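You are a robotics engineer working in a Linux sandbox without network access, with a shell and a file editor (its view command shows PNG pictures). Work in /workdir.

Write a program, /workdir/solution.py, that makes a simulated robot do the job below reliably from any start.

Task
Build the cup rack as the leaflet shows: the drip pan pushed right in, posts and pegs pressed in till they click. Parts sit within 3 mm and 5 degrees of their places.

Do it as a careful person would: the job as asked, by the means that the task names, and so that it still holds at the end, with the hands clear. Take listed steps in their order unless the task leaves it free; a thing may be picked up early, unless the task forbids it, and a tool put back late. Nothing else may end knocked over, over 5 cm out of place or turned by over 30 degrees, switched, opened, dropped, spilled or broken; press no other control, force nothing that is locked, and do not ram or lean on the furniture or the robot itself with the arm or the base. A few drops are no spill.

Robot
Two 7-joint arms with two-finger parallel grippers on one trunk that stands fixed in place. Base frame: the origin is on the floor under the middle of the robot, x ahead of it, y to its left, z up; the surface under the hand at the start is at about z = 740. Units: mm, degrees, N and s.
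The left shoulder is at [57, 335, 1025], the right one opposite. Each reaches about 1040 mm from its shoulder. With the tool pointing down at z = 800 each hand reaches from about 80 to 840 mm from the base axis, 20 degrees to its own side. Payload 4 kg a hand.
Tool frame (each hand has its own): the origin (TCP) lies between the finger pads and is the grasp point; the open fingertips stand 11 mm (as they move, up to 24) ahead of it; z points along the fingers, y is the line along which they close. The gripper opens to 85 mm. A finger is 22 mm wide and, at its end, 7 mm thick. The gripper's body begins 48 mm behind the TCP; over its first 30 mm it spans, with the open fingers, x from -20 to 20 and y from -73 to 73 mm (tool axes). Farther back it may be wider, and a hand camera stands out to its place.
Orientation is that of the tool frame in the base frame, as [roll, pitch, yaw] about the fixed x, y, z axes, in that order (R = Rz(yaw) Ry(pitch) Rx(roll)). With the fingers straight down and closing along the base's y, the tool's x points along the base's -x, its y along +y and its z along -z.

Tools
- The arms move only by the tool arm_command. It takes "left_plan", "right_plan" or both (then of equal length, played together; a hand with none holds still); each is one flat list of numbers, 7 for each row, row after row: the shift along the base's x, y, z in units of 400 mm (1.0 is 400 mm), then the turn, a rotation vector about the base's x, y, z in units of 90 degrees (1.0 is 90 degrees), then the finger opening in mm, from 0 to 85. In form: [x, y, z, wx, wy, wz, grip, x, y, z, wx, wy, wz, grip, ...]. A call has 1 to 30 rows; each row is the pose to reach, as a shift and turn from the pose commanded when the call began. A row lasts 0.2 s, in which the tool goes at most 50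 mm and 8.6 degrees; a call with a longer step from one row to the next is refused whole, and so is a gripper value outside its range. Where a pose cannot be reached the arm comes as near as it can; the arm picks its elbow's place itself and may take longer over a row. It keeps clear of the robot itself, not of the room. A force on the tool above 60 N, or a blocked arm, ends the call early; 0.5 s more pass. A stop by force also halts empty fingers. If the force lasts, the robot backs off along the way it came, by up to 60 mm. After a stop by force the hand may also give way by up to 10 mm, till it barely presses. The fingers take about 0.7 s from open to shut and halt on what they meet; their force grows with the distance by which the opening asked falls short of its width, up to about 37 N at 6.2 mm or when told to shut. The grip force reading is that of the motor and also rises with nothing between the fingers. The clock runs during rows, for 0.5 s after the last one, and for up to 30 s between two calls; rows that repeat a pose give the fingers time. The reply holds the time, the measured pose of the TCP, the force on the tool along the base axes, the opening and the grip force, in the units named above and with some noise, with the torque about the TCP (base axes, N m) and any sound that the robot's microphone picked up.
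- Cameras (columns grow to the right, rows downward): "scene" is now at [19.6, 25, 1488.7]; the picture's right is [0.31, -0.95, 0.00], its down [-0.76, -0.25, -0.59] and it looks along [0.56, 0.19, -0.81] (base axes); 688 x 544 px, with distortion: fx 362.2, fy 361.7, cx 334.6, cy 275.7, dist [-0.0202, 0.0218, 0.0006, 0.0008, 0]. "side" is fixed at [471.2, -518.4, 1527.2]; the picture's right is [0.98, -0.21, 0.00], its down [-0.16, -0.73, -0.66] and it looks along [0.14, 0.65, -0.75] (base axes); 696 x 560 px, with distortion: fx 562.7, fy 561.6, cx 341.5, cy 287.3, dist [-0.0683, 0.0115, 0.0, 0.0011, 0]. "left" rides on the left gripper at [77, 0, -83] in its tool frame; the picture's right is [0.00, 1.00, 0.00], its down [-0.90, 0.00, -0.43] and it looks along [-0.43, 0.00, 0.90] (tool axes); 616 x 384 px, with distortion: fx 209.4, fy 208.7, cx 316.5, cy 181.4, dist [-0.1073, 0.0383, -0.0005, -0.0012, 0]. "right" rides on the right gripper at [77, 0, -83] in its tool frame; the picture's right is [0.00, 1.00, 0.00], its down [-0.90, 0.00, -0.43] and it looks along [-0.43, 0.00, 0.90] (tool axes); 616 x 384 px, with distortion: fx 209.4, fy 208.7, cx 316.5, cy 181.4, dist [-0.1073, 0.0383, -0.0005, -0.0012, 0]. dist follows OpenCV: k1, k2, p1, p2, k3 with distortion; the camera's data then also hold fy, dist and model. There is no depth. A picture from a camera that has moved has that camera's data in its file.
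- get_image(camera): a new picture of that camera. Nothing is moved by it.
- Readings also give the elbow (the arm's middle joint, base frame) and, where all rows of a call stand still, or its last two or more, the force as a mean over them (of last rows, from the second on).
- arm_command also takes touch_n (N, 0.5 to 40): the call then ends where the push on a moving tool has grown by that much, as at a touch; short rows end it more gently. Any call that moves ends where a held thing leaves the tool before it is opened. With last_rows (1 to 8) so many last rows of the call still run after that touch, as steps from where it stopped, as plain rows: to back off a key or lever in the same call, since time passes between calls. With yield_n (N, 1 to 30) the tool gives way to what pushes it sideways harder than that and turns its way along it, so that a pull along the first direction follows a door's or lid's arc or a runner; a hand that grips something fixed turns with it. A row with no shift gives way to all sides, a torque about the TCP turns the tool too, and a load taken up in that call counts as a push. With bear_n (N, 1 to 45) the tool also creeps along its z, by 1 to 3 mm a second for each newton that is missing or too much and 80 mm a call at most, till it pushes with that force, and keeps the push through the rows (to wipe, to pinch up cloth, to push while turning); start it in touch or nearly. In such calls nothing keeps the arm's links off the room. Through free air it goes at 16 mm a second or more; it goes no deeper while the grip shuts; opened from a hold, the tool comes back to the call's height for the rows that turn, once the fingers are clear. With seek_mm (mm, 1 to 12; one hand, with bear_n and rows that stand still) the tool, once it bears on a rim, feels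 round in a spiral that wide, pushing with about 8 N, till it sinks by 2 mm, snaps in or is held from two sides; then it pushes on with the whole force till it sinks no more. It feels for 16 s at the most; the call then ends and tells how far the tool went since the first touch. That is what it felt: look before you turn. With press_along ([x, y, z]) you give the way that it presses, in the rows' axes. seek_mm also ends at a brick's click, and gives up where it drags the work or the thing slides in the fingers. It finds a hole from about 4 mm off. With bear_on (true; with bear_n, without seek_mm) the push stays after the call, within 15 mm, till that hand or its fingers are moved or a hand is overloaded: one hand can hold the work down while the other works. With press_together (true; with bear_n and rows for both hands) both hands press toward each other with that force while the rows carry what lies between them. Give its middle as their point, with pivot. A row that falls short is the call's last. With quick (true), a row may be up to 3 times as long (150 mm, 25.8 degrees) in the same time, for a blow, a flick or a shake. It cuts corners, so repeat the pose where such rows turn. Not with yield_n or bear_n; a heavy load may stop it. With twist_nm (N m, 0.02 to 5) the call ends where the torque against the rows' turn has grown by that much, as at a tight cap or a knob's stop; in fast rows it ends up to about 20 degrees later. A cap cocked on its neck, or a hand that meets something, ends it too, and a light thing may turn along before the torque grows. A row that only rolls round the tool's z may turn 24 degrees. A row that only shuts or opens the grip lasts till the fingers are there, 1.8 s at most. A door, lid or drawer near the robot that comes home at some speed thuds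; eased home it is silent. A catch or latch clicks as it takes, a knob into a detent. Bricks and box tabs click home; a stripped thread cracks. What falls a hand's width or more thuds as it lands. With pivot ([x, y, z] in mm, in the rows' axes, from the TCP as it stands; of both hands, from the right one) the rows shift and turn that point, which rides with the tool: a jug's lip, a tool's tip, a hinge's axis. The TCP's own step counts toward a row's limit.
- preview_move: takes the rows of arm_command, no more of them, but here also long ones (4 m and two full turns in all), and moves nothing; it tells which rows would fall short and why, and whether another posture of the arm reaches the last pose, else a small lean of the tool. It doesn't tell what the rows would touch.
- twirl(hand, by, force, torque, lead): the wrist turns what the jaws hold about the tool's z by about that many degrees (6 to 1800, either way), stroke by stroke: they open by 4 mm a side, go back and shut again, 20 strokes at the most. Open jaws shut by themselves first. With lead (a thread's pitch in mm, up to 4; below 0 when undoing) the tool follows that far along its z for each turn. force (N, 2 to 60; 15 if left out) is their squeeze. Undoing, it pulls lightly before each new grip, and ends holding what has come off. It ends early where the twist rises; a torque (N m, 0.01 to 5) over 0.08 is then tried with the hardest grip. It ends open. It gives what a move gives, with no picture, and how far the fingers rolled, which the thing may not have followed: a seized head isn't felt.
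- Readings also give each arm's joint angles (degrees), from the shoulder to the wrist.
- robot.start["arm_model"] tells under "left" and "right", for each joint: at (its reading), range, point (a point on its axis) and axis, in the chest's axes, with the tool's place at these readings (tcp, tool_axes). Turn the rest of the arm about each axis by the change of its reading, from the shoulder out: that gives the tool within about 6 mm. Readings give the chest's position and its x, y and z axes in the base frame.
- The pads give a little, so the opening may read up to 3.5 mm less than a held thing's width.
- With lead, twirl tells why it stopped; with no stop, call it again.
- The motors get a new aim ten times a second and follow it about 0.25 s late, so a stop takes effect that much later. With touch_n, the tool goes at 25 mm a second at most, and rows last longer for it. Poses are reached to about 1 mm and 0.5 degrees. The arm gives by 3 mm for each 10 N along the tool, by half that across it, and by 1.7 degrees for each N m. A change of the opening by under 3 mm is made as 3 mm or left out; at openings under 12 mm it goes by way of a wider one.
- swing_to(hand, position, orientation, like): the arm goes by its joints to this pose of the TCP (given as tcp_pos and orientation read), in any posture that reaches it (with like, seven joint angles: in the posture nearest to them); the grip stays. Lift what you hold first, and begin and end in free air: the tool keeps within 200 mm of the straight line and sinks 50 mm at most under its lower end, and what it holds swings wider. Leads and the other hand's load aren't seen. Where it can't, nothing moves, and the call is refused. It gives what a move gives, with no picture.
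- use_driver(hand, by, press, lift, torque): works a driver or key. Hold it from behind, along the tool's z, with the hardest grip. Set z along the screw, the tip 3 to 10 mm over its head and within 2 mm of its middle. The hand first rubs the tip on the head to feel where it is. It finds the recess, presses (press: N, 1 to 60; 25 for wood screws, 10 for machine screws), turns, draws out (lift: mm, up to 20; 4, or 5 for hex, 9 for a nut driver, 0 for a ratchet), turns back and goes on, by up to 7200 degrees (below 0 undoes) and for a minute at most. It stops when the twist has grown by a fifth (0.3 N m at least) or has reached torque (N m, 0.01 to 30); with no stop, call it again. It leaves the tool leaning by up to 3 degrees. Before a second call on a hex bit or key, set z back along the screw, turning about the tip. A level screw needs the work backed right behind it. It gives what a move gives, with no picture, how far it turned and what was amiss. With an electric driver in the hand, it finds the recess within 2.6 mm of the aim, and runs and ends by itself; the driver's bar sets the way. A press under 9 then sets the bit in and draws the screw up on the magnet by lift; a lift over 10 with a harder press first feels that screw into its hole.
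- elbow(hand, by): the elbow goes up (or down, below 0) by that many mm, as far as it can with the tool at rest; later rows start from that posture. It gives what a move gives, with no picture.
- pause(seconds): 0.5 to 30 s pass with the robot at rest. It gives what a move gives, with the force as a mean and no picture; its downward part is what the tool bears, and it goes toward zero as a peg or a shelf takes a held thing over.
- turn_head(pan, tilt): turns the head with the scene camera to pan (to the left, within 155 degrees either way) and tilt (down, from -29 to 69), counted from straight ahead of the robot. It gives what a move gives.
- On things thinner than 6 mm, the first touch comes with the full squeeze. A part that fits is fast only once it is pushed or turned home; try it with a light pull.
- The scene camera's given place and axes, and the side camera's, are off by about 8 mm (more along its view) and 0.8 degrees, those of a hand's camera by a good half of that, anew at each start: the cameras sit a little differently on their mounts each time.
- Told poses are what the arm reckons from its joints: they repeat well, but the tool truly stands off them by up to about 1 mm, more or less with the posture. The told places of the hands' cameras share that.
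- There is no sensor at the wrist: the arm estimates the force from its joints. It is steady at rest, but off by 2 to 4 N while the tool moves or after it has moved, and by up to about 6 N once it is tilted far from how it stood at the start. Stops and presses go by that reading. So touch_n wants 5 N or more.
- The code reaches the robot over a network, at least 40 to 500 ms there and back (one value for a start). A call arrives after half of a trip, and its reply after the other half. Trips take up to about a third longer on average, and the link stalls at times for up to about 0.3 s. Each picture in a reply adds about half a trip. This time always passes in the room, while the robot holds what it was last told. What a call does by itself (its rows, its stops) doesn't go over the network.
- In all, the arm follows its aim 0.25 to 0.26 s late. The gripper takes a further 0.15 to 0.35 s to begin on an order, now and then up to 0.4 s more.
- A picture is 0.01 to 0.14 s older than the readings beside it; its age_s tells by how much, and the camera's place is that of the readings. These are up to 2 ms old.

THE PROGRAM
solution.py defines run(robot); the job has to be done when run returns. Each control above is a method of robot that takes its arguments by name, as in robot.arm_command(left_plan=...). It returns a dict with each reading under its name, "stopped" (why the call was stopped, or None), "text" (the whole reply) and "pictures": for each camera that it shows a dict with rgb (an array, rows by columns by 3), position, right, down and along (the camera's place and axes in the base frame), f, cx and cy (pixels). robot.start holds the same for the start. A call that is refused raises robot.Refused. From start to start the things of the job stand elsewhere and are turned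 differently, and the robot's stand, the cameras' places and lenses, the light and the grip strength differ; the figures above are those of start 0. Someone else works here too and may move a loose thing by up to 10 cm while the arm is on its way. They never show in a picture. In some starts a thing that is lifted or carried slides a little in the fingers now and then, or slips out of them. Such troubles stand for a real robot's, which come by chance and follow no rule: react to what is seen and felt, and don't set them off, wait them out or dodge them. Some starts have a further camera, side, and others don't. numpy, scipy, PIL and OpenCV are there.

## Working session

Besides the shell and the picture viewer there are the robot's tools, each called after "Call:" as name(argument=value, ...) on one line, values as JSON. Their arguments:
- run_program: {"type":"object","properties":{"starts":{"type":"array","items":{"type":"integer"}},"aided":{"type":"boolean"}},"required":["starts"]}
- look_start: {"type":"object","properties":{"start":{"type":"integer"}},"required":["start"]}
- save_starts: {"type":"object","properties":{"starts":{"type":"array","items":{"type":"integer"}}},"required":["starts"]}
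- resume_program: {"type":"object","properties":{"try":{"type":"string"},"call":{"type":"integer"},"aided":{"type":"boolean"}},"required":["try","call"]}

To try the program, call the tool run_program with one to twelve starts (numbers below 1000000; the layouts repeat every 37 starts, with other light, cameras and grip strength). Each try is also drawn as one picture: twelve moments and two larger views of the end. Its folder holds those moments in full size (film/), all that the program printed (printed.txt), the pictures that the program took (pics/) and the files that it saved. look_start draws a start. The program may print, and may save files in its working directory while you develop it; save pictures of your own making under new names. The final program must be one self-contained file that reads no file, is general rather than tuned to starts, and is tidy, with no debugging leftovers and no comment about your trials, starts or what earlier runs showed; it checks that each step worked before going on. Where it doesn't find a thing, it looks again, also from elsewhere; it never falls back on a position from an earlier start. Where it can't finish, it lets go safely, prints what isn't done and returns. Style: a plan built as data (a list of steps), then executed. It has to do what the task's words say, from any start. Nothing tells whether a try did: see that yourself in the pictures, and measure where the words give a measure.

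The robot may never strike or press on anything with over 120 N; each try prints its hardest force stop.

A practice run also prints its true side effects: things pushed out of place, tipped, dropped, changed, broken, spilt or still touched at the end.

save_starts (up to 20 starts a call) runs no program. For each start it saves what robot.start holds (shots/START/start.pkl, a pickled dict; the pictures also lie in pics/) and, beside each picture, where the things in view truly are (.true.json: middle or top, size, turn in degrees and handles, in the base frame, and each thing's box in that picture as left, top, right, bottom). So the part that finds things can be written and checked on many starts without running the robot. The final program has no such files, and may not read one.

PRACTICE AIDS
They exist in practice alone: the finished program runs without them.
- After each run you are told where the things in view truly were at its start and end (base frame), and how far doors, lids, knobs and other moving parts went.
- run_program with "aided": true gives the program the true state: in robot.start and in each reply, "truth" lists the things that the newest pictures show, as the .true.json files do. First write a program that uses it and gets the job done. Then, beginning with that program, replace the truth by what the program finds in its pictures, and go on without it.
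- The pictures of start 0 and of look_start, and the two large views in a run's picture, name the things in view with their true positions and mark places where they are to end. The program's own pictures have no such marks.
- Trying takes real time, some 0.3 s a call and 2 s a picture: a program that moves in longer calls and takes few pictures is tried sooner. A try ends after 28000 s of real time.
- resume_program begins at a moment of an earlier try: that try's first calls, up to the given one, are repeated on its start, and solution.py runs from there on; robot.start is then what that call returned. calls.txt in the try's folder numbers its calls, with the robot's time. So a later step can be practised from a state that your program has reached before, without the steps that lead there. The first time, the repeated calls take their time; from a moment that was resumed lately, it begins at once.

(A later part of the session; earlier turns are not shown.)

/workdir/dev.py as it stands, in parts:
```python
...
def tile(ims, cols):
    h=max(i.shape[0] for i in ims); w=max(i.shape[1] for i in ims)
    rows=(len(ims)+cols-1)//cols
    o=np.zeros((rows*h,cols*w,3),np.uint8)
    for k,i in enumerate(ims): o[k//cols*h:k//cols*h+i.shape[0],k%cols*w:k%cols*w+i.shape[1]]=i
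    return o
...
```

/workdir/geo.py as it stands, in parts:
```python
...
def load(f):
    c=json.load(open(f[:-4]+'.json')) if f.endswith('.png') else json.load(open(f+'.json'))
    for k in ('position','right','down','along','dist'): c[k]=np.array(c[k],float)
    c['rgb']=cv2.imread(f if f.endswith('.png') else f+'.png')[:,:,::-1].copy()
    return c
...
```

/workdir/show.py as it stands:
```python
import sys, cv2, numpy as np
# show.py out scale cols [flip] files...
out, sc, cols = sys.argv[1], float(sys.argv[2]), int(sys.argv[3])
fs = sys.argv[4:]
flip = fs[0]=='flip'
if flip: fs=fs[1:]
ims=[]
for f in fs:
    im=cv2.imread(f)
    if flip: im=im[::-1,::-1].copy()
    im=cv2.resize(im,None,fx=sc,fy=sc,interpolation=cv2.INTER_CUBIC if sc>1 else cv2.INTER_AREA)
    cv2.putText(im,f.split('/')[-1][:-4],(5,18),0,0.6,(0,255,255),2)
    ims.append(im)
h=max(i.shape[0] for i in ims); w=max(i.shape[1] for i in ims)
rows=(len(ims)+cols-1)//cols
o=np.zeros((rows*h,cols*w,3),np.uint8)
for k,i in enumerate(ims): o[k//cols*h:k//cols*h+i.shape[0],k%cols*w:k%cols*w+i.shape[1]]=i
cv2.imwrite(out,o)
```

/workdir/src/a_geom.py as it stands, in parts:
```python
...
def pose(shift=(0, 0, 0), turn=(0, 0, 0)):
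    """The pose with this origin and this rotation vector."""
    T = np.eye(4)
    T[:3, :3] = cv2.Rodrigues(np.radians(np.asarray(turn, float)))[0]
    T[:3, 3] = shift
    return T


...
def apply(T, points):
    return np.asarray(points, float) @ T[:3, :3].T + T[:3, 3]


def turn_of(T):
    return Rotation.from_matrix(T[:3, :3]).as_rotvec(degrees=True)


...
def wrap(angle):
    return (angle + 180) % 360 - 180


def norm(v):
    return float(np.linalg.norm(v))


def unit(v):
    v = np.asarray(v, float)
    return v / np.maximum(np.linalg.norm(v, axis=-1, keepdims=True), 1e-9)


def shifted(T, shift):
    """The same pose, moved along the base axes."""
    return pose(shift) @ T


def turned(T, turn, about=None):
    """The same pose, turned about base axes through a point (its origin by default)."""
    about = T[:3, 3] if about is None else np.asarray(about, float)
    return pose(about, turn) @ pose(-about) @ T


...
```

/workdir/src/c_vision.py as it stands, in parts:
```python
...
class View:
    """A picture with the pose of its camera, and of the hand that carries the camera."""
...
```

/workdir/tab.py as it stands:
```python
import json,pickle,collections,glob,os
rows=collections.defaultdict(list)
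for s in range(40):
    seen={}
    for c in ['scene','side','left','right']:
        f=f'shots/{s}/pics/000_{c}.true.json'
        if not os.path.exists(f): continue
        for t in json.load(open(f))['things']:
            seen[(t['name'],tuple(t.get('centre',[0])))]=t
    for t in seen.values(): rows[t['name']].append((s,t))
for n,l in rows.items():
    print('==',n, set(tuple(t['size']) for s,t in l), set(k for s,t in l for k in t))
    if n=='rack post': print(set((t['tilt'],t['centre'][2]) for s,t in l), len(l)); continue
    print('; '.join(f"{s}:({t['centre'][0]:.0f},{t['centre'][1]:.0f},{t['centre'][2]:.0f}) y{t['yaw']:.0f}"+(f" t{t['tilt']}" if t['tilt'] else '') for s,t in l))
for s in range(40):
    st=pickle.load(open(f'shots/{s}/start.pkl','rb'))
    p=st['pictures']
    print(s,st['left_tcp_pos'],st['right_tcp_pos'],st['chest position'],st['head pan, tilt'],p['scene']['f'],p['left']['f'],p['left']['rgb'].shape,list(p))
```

View /workdir/start0/pics/000_scene.png

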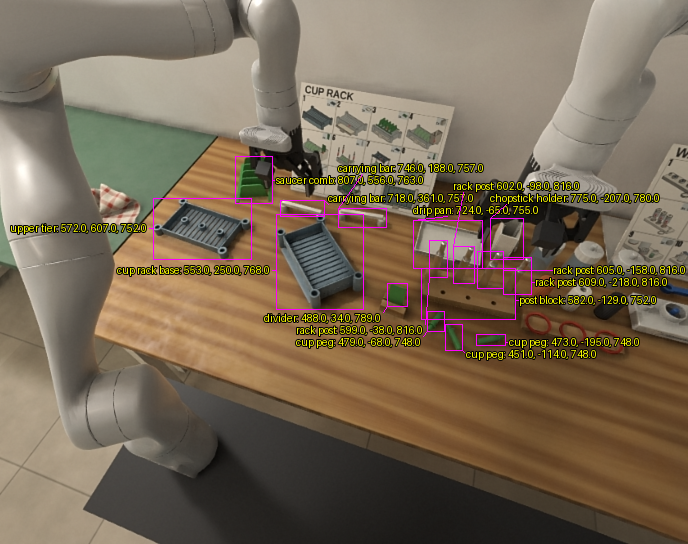

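```bash
cd /workdir && ls runs/004_start0/pics runs/005_start0/pics runs/006_start0/pics | head -120; cat shots/3/pics/000_scene.true.json | head -c 2500; python3 -c "
import pickle
st=pickle.load(open('shots/3/start.pkl','rb'))
print(st.keys()); print(st['arm_model']); print(st['text'][:3000])
print({k:(v if k!='rgb' else v.shape) for k,v in st['pictures']['left'].items()})"
```

```text
runs/004_start0/pics:
000_left.json
000_left.png
000_right.json
000_right.png
000_scene.json
000_scene.png
000_side.json
000_side.png
005_left.json
005_left.png
007_left.json
007_left.png
010_left.json
010_left.png
012_left.json
012_left.png
014_left.json
014_left.png
016_left.json
016_left.png
019_left.json
019_left.png
021_left.json
021_left.png
023_left.json
023_left.png
026_left.json
026_left.png
028_left.json
028_left.png
030_left.json
030_left.png

runs/005_start0/pics:
000_left.json
000_left.png
000_right.json
000_right.png
000_scene.json
000_scene.png
000_side.json
000_side.png
003_left.json
003_left.png
006_left.json
006_left.png
008_left.json
008_left.png
011_left.json
011_left.png
013_left.json
013_left.png
016_left.json
016_left.png
018_left.json
018_left.png
024_left.json
024_left.png
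027_left.json
027_left.png
031_left.json
031_left.png
034_left.json
034_left.png
036_left.json
036_left.png
039_left.json
039_left.png
044_left.json
044_left.png
049_left.json
049_left.png
051_left.json
051_left.png
054_left.json
054_left.png
056_left.json
056_left.png
061_left.json
061_left.png
066_left.json
066_left.png
068_left.json
068_left.png
073_left.json
073_left.png
078_right.json
078_right.png
081_right.json
081_right.png
083_right.json
083_right.png
085_right.json
085_right.png
093_right.json
093_right.png
097_right.json
097_right.png
100_right.json
100_right.png
104_right.json
104_right.png
107_right.json
107_right.png
111_right.json
111_right.png
116_right.json
116_right.png
120_right.json
120_right.png
125_right.json
125_right.png
129_right.json
129_right.png
137_right.json
137_right.png
141_right.json
141_right.png
146_right.json
{"time_s": 0.0, "things": [{"name": "cup rack base", "centre": [617.0, 81.0, 768.0], "size": [240.0, 140.0, 56.0], "yaw": -90.0, "tilt": 0, "foot_top_z": [740.0, 796.0], "box": [304, 251, 383, 303]}, {"name": "drip pan", "centre": [724.0, -215.0, 755.0], "size": [173.0, 138.0, 30.0], "yaw": -90.0, "tilt": 0, "foot_top_z": [740.0, 770.0], "box": [407, 248, 460, 283]}, {"name": "saucer comb", "centre": [804.0, 427.0, 763.0], "size": [189.0, 107.0, 46.0], "yaw": -119.0, "tilt": 0, "foot_top_z": [740.0, 786.0], "box": [235, 215, 288, 252]}, {"name": "chopstick holder", "centre": [712.0, -361.0, 780.0], "size": [54.0, 86.0, 80.0], "yaw": -68.0, "tilt": 0, "foot_top_z": [740.0, 820.0], "box": [464, 248, 494, 285]}, {"name": "divider", "centre": [481.0, -43.0, 789.0], "size": [39.0, 3.0, 90.0], "yaw": -51.0, "tilt": 0, "foot_top_z": [744.0, 834.0], "box": [374, 301, 388, 320]}, {"name": "upper tier", "centre": [536.0, 460.0, 752.0], "size":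 [239.0, 139.0, 24.0], "yaw": 73.0, "tilt": 0, "foot_top_z": [740.0, 764.0], "box": [183, 259, 268, 316]}, {"name": "carrying bar", "centre": [410.0, 121.0, 757.0], "size": [23.0, 139.0, 34.0], "yaw": -130.0, "tilt": 0, "foot_top_z": [740.0, 774.0], "box": [300, 316, 340, 352]}, {"name": "carrying bar", "centre": [749.0, 45.0, 757.0], "size": [23.0, 139.0, 34.0], "yaw": -11.0, "tilt": 0, "foot_top_z": [740.0, 774.0], "box": [340, 243, 378, 260]}, {"name": "rack post", "centre": [597.0, -159.0, 816.0], "size": [19.0, 19.0, 144.0], "yaw": 95.0, "tilt": 0, "foot_top_z": [744.0, 888.0], "box": [416, 263, 430, 293]}, {"name": "rack post", "centre": [602.0, -218.0, 816.0], "size": [19.0, 19.0, 144.0], "yaw": 95.0, "tilt": 0, "foot_top_z": [744.0, 888.0], "box": [435, 264, 452, 294]}, {"name": "rack post", "centre": [607.0, -278.0, 816.0], "size": [19.0, 19.0, 144.0], "yaw": 95.0, "tilt": 0, "foot_top_z": [744.0, 888.0], "box": [454, 264, 473, 294]}, {"name": "rack post", "centre": [613.0, -338.0, 816.0], "size": [19.0, 19.0, 144.0], "yaw": 95.0, "tilt": 0, "foot_top_z": [744.0, 888.0], "box": [473, 265, 493, 295]}, {"name": "cup peg", "centre": [519.0, -223.0, 748.0], "size": [18.0, 18.0, 64.0], "yaw": -170.0, "tilt": 93, "foot_top_z": [736.0, 760.0], "box": [429, 312, 452, 321]}, {"name": "cup peg", "centre": [559.0, -252.0, 782.0], "size": [18.0, 18.0, 64.0], "yaw": 95.0, "tilt": 0, "foot_top_z": [750.0, 814.0], "box": [447, 293, 458, 306]}, {"name": "cup peg", "centre": [473.0, -289.0, 748.0], "size": [18.0, 18.0, 64.0], "yaw": 10dict_keys(['stopped', 'text', 'time', 'left_tcp_pos', 'left_orientation', 'left_contact_force', 'left_wrist_torque', 'left_opening', 'left_finger_force', 'left_joint angles', 'left_elbow', 'right_tcp_pos', 'right_orientation', 'right_contact_force',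 'right_wrist_torque', 'right_opening', 'right_finger_force', 'right_joint angles', 'right_elbow', 'chest position', 'chest axes', 'head pan, tilt', 'pictures', 'arm_model'])
{'left': {'at': [11.45, 35.79, -28.42, 70.34, 16.5, 77.7, 141.23], 'range': [[-175.0, 175.0], [-126.0, 126.0], [-175.0, 175.0], [2.0, 145.0], [-175.0, 175.0], [-117.0, 117.0], [-175.0, 175.0]], 'point': [[60.0, 330.0, -128.4], [61.1, 335.3, 0.0], [182.9, 317.1, 170.7], [300.0, 287.7, 343.1], [455.3, 155.2, 300.8], [536.0, 90.3, 278.4], [536.0, 89.9, 111.0]], 'axis': [[0.0, 0.0, -1.0], [0.1984, 0.9801, 0.0], [0.5731, -0.116, 0.8112], [0.5529, 0.7854, -0.2783], [0.7624, -0.6116, -0.2114], [0.6256, 0.7801, -0.0007], [0.0009, -0.0016, -1.0]], 'slides': [False, False, False, False, False, False, False], 'tcp': [536.2, 89.7, -31.1], 'tool_axes': [[-1.0, -0.0007, -0.0009], [-0.0007, 1.0, -0.0016], [0.0009, -0.0016, -1.0]]}, 'right': {'at': [-45.36, 38.03, -87.19, 91.88, 37.99, 86.79, 136.35], 'range': [[-175.0, 175.0], [-126.0, 126.0], [-175.0, 175.0], [2.0, 145.0], [-175.0, 175.0], [-117.0, 117.0], [-175.0, 175.0]], 'point': [[60.0, -330.0, -128.4], [56.2, -333.8, 0.0], [142.7, -430.5, 165.7], [230.5, -518.9, 335.4], [377.9, -371.6, 327.6], [454.4, -298.6, 321.7], [454.2, -298.3, 154.2]], 'axis': [[0.0, 0.0, 1.0], [0.7115, 0.7027, 0.0], [-0.4329, 0.4383, -0.7877], [-0.518, 0.5943, 0.6153], [-0.7232, -0.6884, 0.0561], [-0.6894, 0.7243, 0.0008], [0.0006, -0.0006, 1.0]], 'slides': [False, False, False, False, False, False, False], 'tcp': [454.1, -298.3, 12.2], 'tool_axes': [[-1.0, 0.0012, 0.0006], [0.0012, 1.0, 0.0006], [-0.0006, 0.0006, -1.0]]}}
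time: 0.0
left_tcp_pos: [536.2, 89.7, 993.9]
left_orientation: [-179.9, 0.1, -179.9]
left_contact_force: [0.0, 0.0, 0.0]
left_wrist_torque: [0.0, 0.0, 0.0]
left_opening: 85.1
left_finger_force: 0.0
left_joint angles: [11.4, 35.8, -28.4, 70.3, 16.5, 77.7, 141.2]
left_elbow: [300.1, 288.2, 1368.1]
right_tcp_pos: [454.3, -297.8, 1036.9]
right_orientation: [-180.0, 0.0, -180.0]
right_contact_force: [0.0, 0.0, 0.0]
right_wrist_torque: [0.0, 0.0, 0.0]
right_opening: 85.1
right_finger_force: 0.1
right_joint angles: [-45.4, 38.0, -87.2, 91.9, 38.0, 86.8, 136.3]
right_elbow: [231.1, -519.0, 1360.1]
chest position: [-0.2, -0.0, 1024.9]
chest axes: [[1.0, 0.0004, 0.0], [-0.0004, 1.0, 0.0], [0.0, 0.0, 1.0]]
head pan, tilt: [8.2, 50.5]
{'position': array([ 459.4,   90.3, 1076.9]), 'right': array([-1.2e-03,  1.0e+00, -8.0e-04]), 'down': array([0.9026, 0.0015, 0.4305]), 'along': array([ 4.305e-01, -3.000e-04, -9.026e-01]), 'f': 209.4, 'cx': 316.5, 'cy': 181.4, 'fy': 208.7, 'dist': array([-0.1073,  0.0383, -0.0005, -0.0012,  0.    ]), 'model': 'radial', 'age_s': 0.124, 'rgb': (384, 616, 3)}
```

```bash
cd /workdir && ls runs/006_start0/pics/*.png | tr '\n' ' '; python3 show.py v/a.png 1 3 flip $(ls runs/006_start0/pics/*_right.png | sed -n 2,13p)
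```

```text
runs/006_start0/pics/000_left.png runs/006_start0/pics/000_right.png runs/006_start0/pics/000_scene.png runs/006_start0/pics/000_side.png runs/006_start0/pics/006_right.png runs/006_start0/pics/011_right.png runs/006_start0/pics/016_right.png runs/006_start0/pics/021_right.png runs/006_start0/pics/026_right.png runs/006_start0/pics/031_right.png runs/006_start0/pics/036_right.png runs/006_start0/pics/041_right.png runs/006_start0/pics/046_right.png runs/006_start0/pics/051_right.png runs/006_start0/pics/056_right.png runs/006_start0/pics/066_right.png runs/006_start0/pics/073_right.png runs/006_start0/pics/077_right.png runs/006_start0/pics/084_left.png runs/006_start0/pics/089_left.png runs/006_start0/pics/094_left.png runs/006_start0/pics/099_left.png 
```

View /workdir/v/a.png

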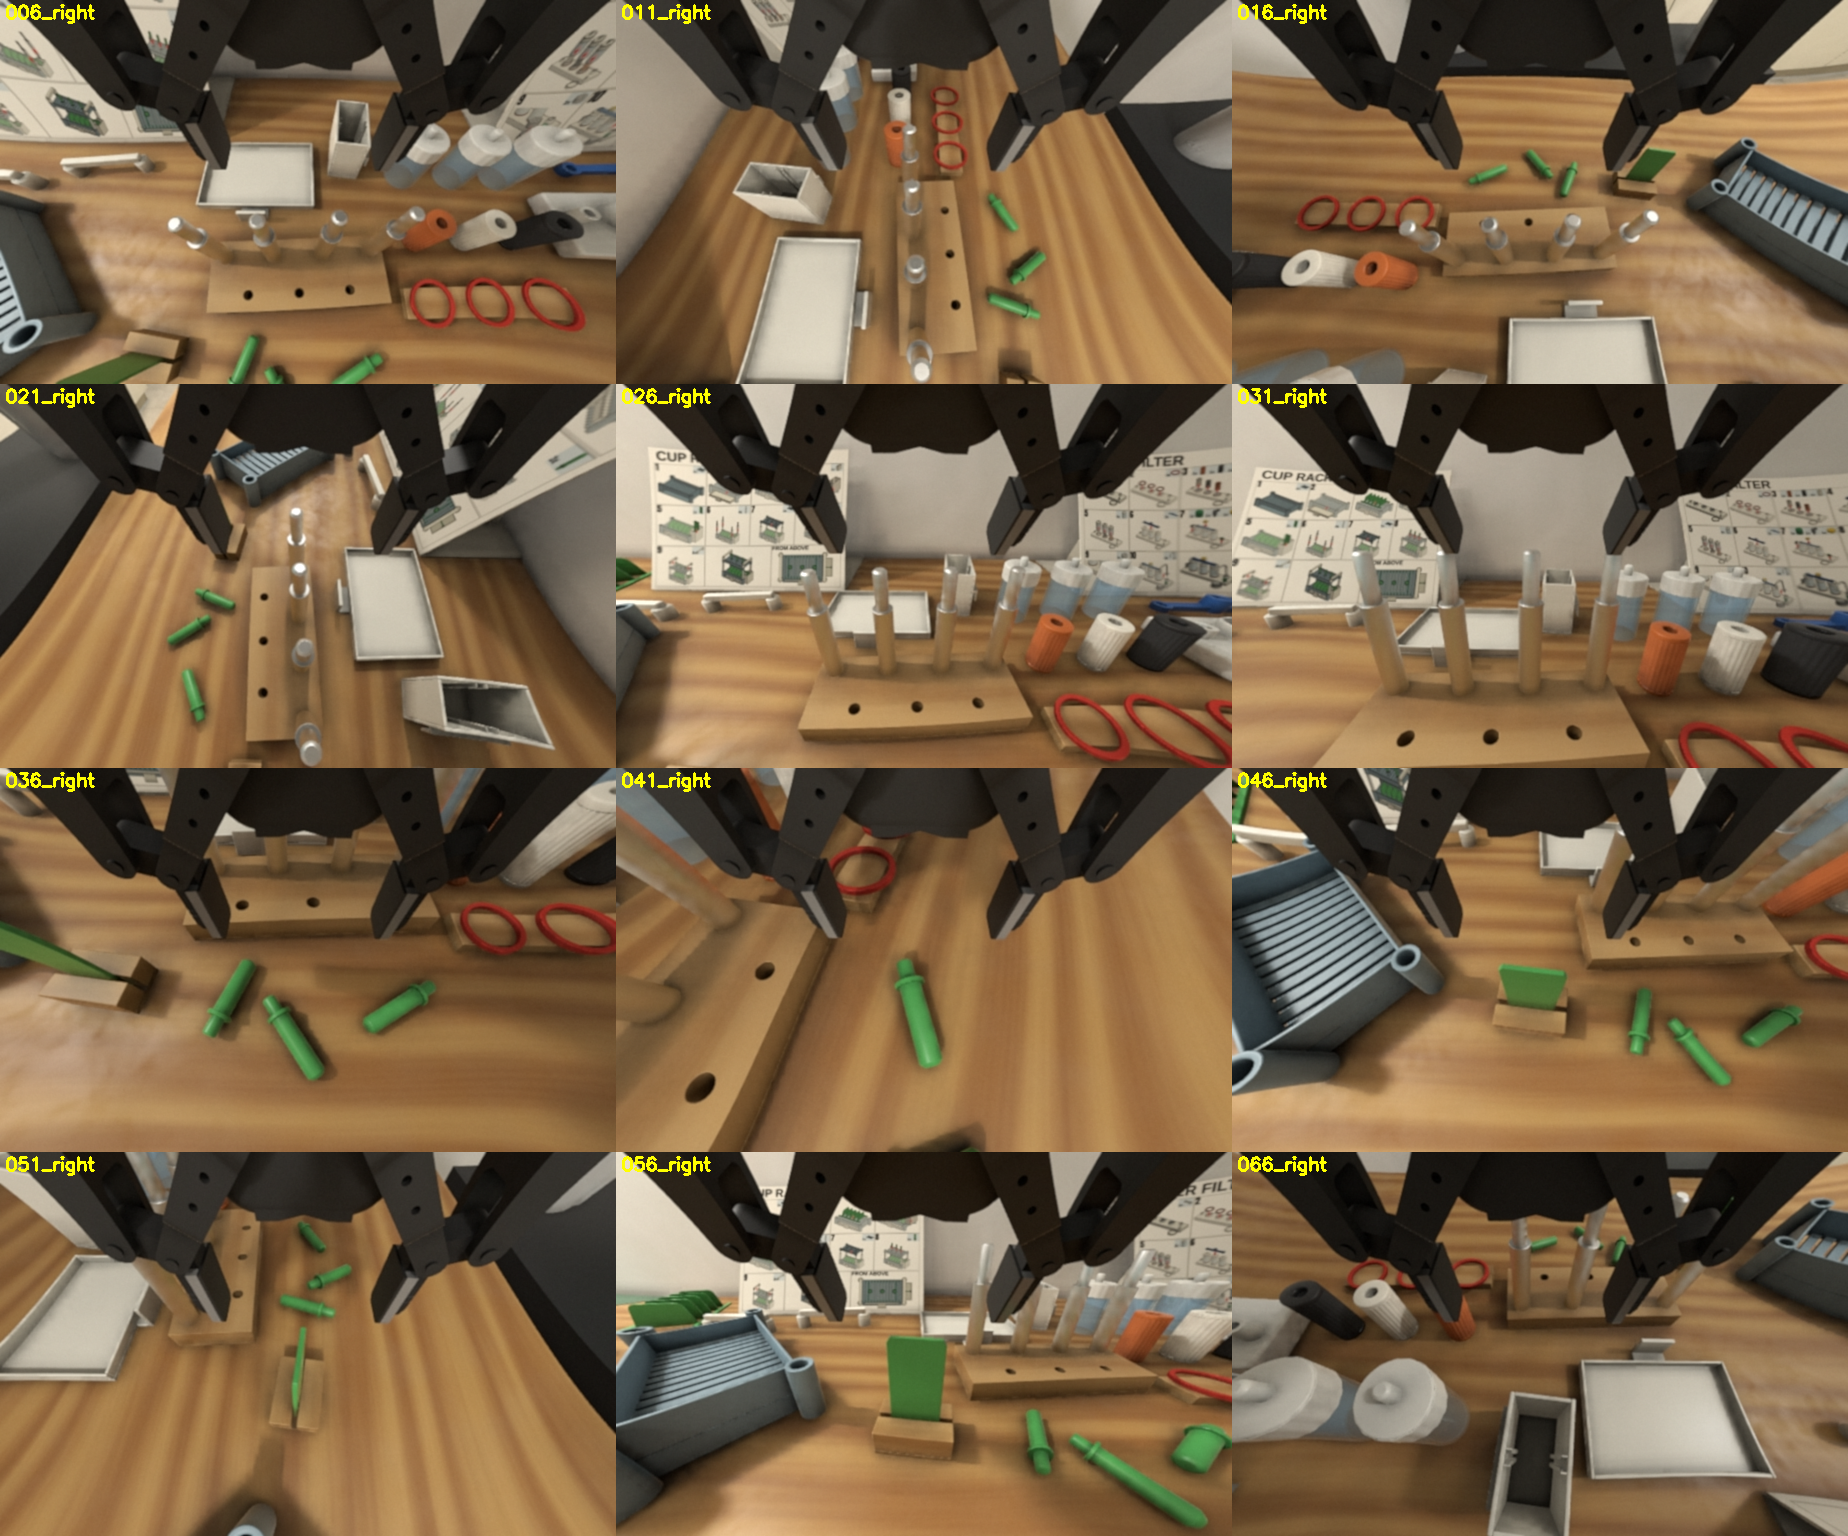

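```bash
cd /workdir && python3 tab.py | tail -40 | cut -c1-220 | head -14; ls runs/006_start0 runs/006_start0/film; python3 show.py v/a.png 1 3 $(ls runs/006_start0/film/* | head -6)
```

```text
0 [553.1, 306.7, 993.8] [443.9, -119.7, 1087.5] [-0.1, 0.1, 1024.9] [18.3, 53.7] 362.2 209.4 (384, 616, 3) ['scene', 'right', 'left', 'side']
1 [498.3, 216.8, 1009.9] [502.1, -207.4, 1000.3] [-0.0, -0.0, 1024.8] [15.1, 54.0] 271.2 209.4 (384, 616, 3) ['scene', 'right', 'left', 'side']
2 [481.3, 252.1, 1030.1] [502.0, -208.5, 1005.8] [0.1, -0.1, 1024.9] [14.8, 56.1] 364.0 209.4 (384, 616, 3) ['scene', 'right', 'left', 'side']
3 [536.2, 89.7, 993.9] [454.3, -297.8, 1036.9] [-0.2, -0.0, 1024.9] [8.2, 50.5] 283.4 209.4 (384, 616, 3) ['scene', 'right', 'left', 'side']
4 [481.5, 251.6, 1047.9] [511.5, -183.6, 1036.2] [0.1, -0.1, 1024.8] [8.4, 51.4] 268.2 209.4 (384, 616, 3) ['scene', 'right', 'left', 'side']
5 [434.3, 151.8, 1061.3] [509.8, -188.7, 1038.9] [0.0, -0.1, 1024.9] [12.0, 53.7] 359.2 209.4 (384, 616, 3) ['scene', 'right', 'left', 'side']
6 [482.7, 249.6, 1026.1] [498.7, -215.6, 1007.8] [-0.1, 0.0, 1025.0] [16.1, 55.8] 346.9 209.4 (384, 616, 3) ['scene', 'right', 'left', 'side']
7 [545.0, 310.2, 999.9] [517.4, -165.2, 1025.7] [0.2, -0.1, 1024.8] [9.6, 55.2] 277.1 209.4 (384, 616, 3) ['scene', 'right', 'left', 'side']
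8 [457.6, 293.3, 1082.7] [440.7, -130.8, 1099.4] [0.1, 0.0, 1024.8] [17.7, 52.3] 273.7 209.4 (384, 616, 3) ['scene', 'right', 'left', 'side']
9 [486.3, 240.9, 1012.5] [529.5, -120.5, 1015.5] [0.0, -0.2, 1024.8] [19.5, 49.4] 265.7 209.4 (384, 616, 3) ['scene', 'right', 'left', 'side']
10 [473.4, 266.9, 1039.8] [536.7, -84.9, 1002.6] [-0.1, 0.0, 1024.9] [21.3, 47.2] 294.9 209.4 (384, 616, 3) ['scene', 'right', 'left', 'side']
11 [486.5, 243.9, 1003.7] [421.4, -183.4, 1092.2] [0.1, -0.2, 1024.7] [16.0, 53.8] 318.8 209.4 (384, 616, 3) ['scene', 'right', 'left', 'side']
12 [487.5, 239.4, 1059.2] [525.9, -136.6, 997.1] [-0.1, -0.2, 1024.7] [14.0, 52.5] 310.8 209.4 (384, 616, 3) ['scene', 'right', 'left', 'side']
13 [411.4, 205.5, 1090.0] [480.2, -253.3, 1020.3] [-0.1, -0.1, 1024.8] [10.7, 52.4] 299.7 209.4 (384, 616, 3) ['scene', 'right', 'left', 'side']
runs/006_start0:
calls.txt
film
film.png
pics
printed.txt
solution.py

runs/006_start0/film:
00_0s.png
01_13s.png
02_28s.png
03_59s.png
04_84s.png
05_100s.png
06_106s.png
07_118s.png
08_138s.png
09_157s.png
10_190s.png
11_203s.png
```

View /workdir/v/a.png

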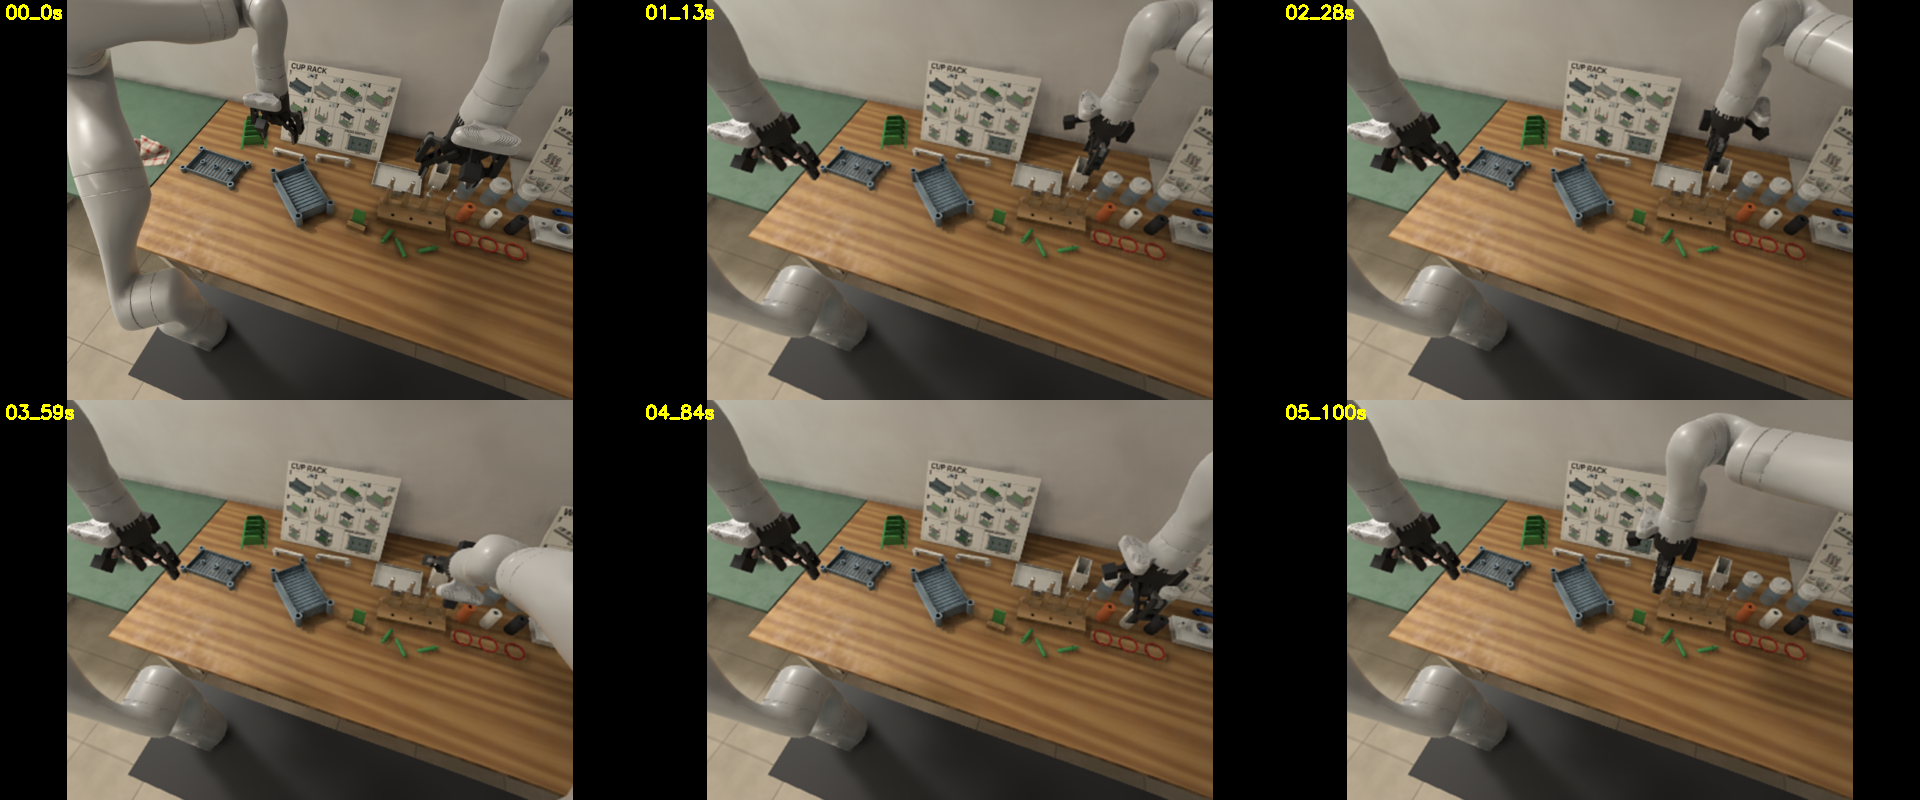

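```bash
cd /workdir && cat > src/d_arm.py <<'EOF'

# ----------------------------------------------------------------------------
# The arms
# ----------------------------------------------------------------------------

DOWN = np.diag([-1.0, 1.0, -1.0, 1.0])      # fingers down, the camera on the robot's side
ROW_SHIFT, ROW_TURN, CALL_ROWS = 48.0, 8.3, 30
EASY_POSTURE = np.array([0.0, 45, -35, 80, 20, 70, 0])
EASY_LOW = np.array([-120.0, -15, -170, 18, -150, 12, -165])
EASY_HIGH = np.array([120.0, 110, 170, 135, 150, 112, 165])


def between(A, B, spin=None, step=ROW_SHIFT):
    """Poses one row apart from A (left out) to B, going round the vertical by spin if given."""
    start = A if spin is None else turned(A, (0, 0, spin))
    turn, shift, spin = turn_of(B @ inv(start)), B[:3, 3] - A[:3, 3], spin or 0
    turn = turn if spin == 0 else pose(turn=(0, 0, -spin))[:3, :3] @ turn
    rows = int(np.ceil(max(norm(shift) / step, (norm(turn) + abs(spin)) / ROW_TURN, 1e-3)))
    return [shifted(turned(turned(A, turn * s), (0, 0, spin * s)), shift * s)
            for s in np.arange(1, rows + 1) / rows]


class Arm:
    def __init__(self, robot, name):
        self.robot, self.name = robot, name
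        self.side = 1 if name == "left" else -1
        start, model = robot.start, robot.start["arm_model"][name]
        chest = pose(start["chest position"])
        chest[:3, :3] = np.transpose(start["chest axes"])
        self.zero = np.array(model["at"], float)
        self.pivots = apply(chest, model["point"])
        self.axes = unit(np.array(model["axis"]) @ chest[:3, :3].T)
        self.zero_tool = pose(model["tcp"], Rotation.from_matrix(np.transpose(model["tool_axes"]))
                              .as_rotvec(degrees=True))
        self.zero_tool = chest @ self.zero_tool
        self.grip = FULL_OPENING
        self.read(start)
        self.mount = inv(self.tool) @ View(start["pictures"][name]).told
        self.mount_error = np.eye(4)

    def read(self, reply):
        self.reply = reply
        self.tool = pose(reply[self.name + "_tcp_pos"])
        self.tool[:3, :3] = Rotation.from_euler("xyz", reply[self.name + "_orientation"], degrees=True).as_matrix()
        self.joints = np.array(reply[self.name + "_joint angles"], float)
        self.force = np.array(reply[self.name + "_contact_force"], float)
        self.opening = float(reply[self.name + "_opening"])

    # Kinematics, for many postures at once

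    def forward(self, joints):
        """Tool poses, and the pivots and axes of the joints."""
        T = np.tile(np.eye(4), (len(joints), 1, 1))
        pivots, axes = [], []
        for pivot, axis, angle in zip(self.pivots, self.axes, (joints - self.zero).T):
            pivots.append(T[:, :3, :3] @ pivot + T[:, :3, 3])
            axes.append(T[:, :3, :3] @ axis)
            T[:, :3, :3] = T[:, :3, :3] @ Rotation.from_rotvec(np.outer(angle, axis), degrees=True).as_matrix()
            T[:, :3, 3] = pivots[-1] - T[:, :3, :3] @ pivot
        return T @ self.zero_tool, np.stack(pivots, axis=1), np.stack(axes, axis=1)

    def postures(self, tools):
        """Joint angles (elbow up) for tool poses, and by how many degrees each clears its limits."""
        tools, free = np.array(tools), [0, 1, 3, 4, 5]
        joints = np.tile(EASY_POSTURE, (len(tools), 1))
        for _ in range(22):
            T, pivots, axes = self.forward(joints)
            z = T[:, None, :3, 2]
            miss = np.c_[(tools[:, :3, 3] - T[:, :3, 3]) / 300, np.cross(T[:, :3, 2], tools[:, :3, 2])]
            rates = np.concatenate([np.cross(axes, T[:, None, :3, 3] - pivots) / 300,
                                    axes - z * (axes * z).sum(axis=2, keepdims=True)], axis=2)[:, free]
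            step = np.linalg.solve(rates @ rates.transpose(0, 2, 1) + 2e-3 * np.eye(5), rates @ miss[..., None])
            step = np.degrees(step[..., 0])
            joints[:, free] += step * np.minimum(1, 20 / (np.abs(step).max(axis=1, keepdims=True) + 1e-9))
            joints[:, 3] = np.maximum(joints[:, 3], 5)
        roll = np.arctan2((np.cross(T[:, :3, 0], tools[:, :3, 0]) * axes[:, 6]).sum(axis=1),
                          (T[:, :3, 0] * tools[:, :3, 0]).sum(axis=1))
        joints[:, 6] = np.degrees(roll)
        ease = np.minimum(joints - EASY_LOW, EASY_HIGH - joints).min(axis=1)
        ease = np.minimum(ease, (pivots[:, 5, 0] - 130) / 3)       # the wrist stays before the trunk
        return joints, np.where(np.linalg.norm(miss, axis=1) < 0.01, ease, -99)

    def spin_to(self, goal):
        """How far to turn round the vertical on the way to goal, so that the wrist's roll suffices."""
        ends = np.array([self.joints, self.postures([goal])[0][0]])
        path = ends[0] + np.linspace(0, 1, 12)[:, None] * (ends[1] - ends[0])
        rolled = self.forward(path)[2][:, :, 2].mean(axis=0) @ (ends[1] - ends[0])
        w = Rotation.from_matrix((goal @ inv(self.tool))[:3, :3]).as_quat()
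        spin = np.degrees(2 * np.arctan2(w[2], w[3]))
        return rolled + wrap(spin - rolled)

    # Commands

    def rows(self, poses):
        return [float(v) for T in poses for v in
                (*(T[:3, 3] - self.tool[:3, 3]) / 400, *turn_of(T @ inv(self.tool)) / 90, self.grip)]

    def follow(self, poses, **options):
        return follow({self: poses}, **options)

    def move(self, *goals, step=ROW_SHIFT, **options):
        """Straight lines through the goals. Tells whether the tool went all the way."""
        legs = zip((self.tool,) + goals, goals)
        return self.follow([T for A, B in legs for T in between(A, B, step=step)], **options)

    def swing(self, goal):
        """Goes to goal by the joints, into the easy posture."""
        try:
            self.read(self.robot.swing_to(
                hand=self.name, position=goal[:3, 3].tolist(), like=self.postures([goal])[0][0].tolist(),
                orientation=Rotation.from_matrix(goal[:3, :3]).as_euler("xyz", degrees=True).tolist()))
        except self.robot.Refused:
            return False
        return max(gap(self.tool, goal)) < 4

    def set_grip(self, opening):
        self.grip = float(opening)
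        self.follow([self.tool])

    def look(self):
        view = View(self.robot.get_image(camera=self.name)["pictures"][self.name], opening=self.opening)
        view.arm, view.tool = self, view.told @ inv(self.mount)
        view.camera = view.told @ self.mount_error
        return view


def follow(paths, **options):
    """Plays a list of poses for each arm. Tells whether nothing stopped them."""
    length = max(len(poses) for poses in paths.values())
    paths = {arm: poses + poses[-1:] * (length - len(poses)) for arm, poses in paths.items()}
    robot, done = next(iter(paths)).robot, 0
    while done < length:
        end = done + 1
        while end < min(length, done + CALL_ROWS) and all(gap(a.tool, p[end])[1] < 170 for a, p in paths.items()):
            end += 1
        reply = robot.arm_command(**{a.name + "_plan": a.rows(p[done:end]) for a, p in paths.items()}, **options)
        for arm in paths:
            arm.read(reply)
        if reply["stopped"] or any("near as" in key or "short" in key for key in reply):
            return False
        done = end
    return True
EOF
cat > x_survey.py <<'EOF'

SURVEY = [(380, 230, 0), (620, 280, 0), (660, 250, 90), (600, 540, 90), (690, 300, 180), (600, 560, 270), (580, 220, 270)]

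def run(robot):
    import time, pickle
    arms = [Arm(robot, n) for n in ("left", "right")]
    for x, y, yaw in SURVEY:
        goals = {a: at(x, a.side * y, 1010, a.side * yaw) @ DOWN for a in arms}
        ok = follow({a: between(a.tool, g, a.spin_to(g)) for a, g in goals.items()})
        for a in arms:
            j, e = a.postures([goals[a]])
            print(ok, a.name, a.reply['time'], np.round(gap(a.tool, goals[a]), 1), a.joints.round(), j[0].round(), e.round())
            a.look()
    if abs(robot.start['left_tcp_pos'][0] - 553.1) < 0.5:
        L, R = arms
        for yaw in (-90, -180):
            g = at(450, -150, 1000, yaw) @ DOWN
            R.follow(between(R.tool, g, R.spin_to(g)))
            R.set_grip(20)
            g = at(420, 130, 1080, 270) @ pose(turn=(0, -60, 0)) @ DOWN
            print(L.postures([g]))
            L.follow(between(L.tool, g, L.spin_to(g)))
            L.look(); print(R.tool.round(3).tolist())
EOF
cat > mk.sh <<'EOF'
#!/bin/bash
# mk.sh last_file : build solution.py from src/*.py (and an experiment file)
cat src/*.py $@ > solution.py
python3 -c "import ast;ast.parse(open('solution.py').read())"
wc -l solution.py
EOF
chmod +x mk.sh; ./mk.sh x_survey.py
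python3 - <<'EOF'
import pickle,time,numpy as np
exec(open('/workdir/solution.py').read())
class R: start=pickle.load(open('/workdir/shots/3/start.pkl','rb'))
for n in ('left','right'):
    a=Arm(R,n)
    print(a.mount.round(3), a.joints, a.postures([a.tool]))
    g=[at(x,a.side*y,1010,a.side*yaw)@DOWN for x,y,yaw in SURVEY]
    t=time.time(); j,e=a.postures(g*100); print(time.time()-t); print(j[:7].round(),e[:7].round())
    print([round(a.spin_to(k)) for k in g], np.round([gap(k,T) for k,T in zip(g,a.forward(j[:7])[0])],2).max())
    p=between(a.tool,g[5],a.spin_to(g[5])); print(len(p), gap(p[-1],g[5]))
    G=at(420, 130, 1080, 270) @ pose(turn=(0, -60, 0)) @ DOWN
    p=between(a.tool,G,a.spin_to(G)); print(len(p), gap(p[-1],G), max(gap(u,v)[1] for u,v in zip(p,p[1:])))
EOF
```

```text
540 solution.py
[[-1.0000e-03 -9.0300e-01 -4.2900e-01  7.6654e+01]
 [ 1.0000e+00 -1.0000e-03  1.0000e-03  5.8900e-01]
 [-1.0000e-03 -4.2900e-01  9.0300e-01 -8.3135e+01]
 [ 0.0000e+00  0.0000e+00  0.0000e+00  1.0000e+00]] [ 11.4  35.8 -28.4  70.3  16.5  77.7 141.2] (array([[  8.33254702,  37.17525088, -35.        ,  70.12821939,
         20.678474  ,  78.63825775, 138.23430568]]), array([26.76569432]))
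0.04529690742492676
[[ -14.    9.  -35.  106.    5.   67.  157.]
 [ -11.   41.  -35.   60.   22.   85.  161.]
 [  -5.   48.  -35.   47.   25.   91.   70.]
 [ -36.   43.  -35.   55.   23.   87.   98.]
 [  -7.   52.  -35.   37.   27.   96.  -13.]
 [ -37.   45.  -35.   53.   24.   88.  -80.]
 [  -6.   36.  -35.   68.   20.   81. -116.]] [ 8.  4. 21. 25. 16. 24. 31.]
[0, 0, 90, 90, 180, 270, 270] 0.15
33 (0.0, 2.163854804976612e-17)
40 (1.2710574864626038e-13, 3.91864133196248e-15) 6.91289901900054
[[-0.00e+00 -9.03e-01 -4.29e-01  7.72e+01]
 [ 1.00e+00 -1.00e-03  1.00e-03 -1.00e-01]
 [-2.00e-03 -4.29e-01  9.03e-01 -8.46e+01]
 [ 0.00e+00  0.00e+00  0.00e+00  1.00e+00]] [-45.4  38.  -87.2  91.9  38.   86.8 136.3] (array([[-22.29663797,  16.10126334, -35.        ,  92.55292937,
          9.50040897,  74.35374368, 165.75905407]]), array([-0.75905407]))
0.04565095901489258
[[ -14.    9.  -35.  106.    5.   67.  157.]
 [ -11.   41.  -35.   60.   22.   85.  161.]
 [  -5.   48.  -35.   47.   25.   91.   70.]
 [ -36.   43.  -35.   55.   23.   87.   98.]
 [  -7.   52.  -35.   37.   27.   96.  -13.]
 [ -37.   45.  -35.   53.   24.   88.  -80.]
 [  -6.   36.  -35.   68.   20.   81. -116.]] [ 8.  4. 21. 25. 16. 24. 31.]
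[0, 0, -90, -90, -180, -270, -270] 0.17
33 (0.0, 2.8249000307521015e-30)
19 (1.1368683772161603e-13, 1.5050546348936405e-14) 5.692476735759764
```

```bash
cd /workdir && python3 - <<'EOF'
s=open('x_survey.py').read()
s=s.replace("            a.look()\n","            v=a.look(); M=inv(a.tool)@v.told; print('   mount',M[:3,3].round(2),turn_of(inv(a.mount)@M).round(2), a.mount[:3,3].round(2), round(time.time()-t0,1))\n").replace("    arms = [","    t0=time.time(); print('T0',t0)\n    arms = [")
open('x_survey.py','w').write(s)
EOF
./mk.sh x_survey.py
```

```text
541 solution.py
```

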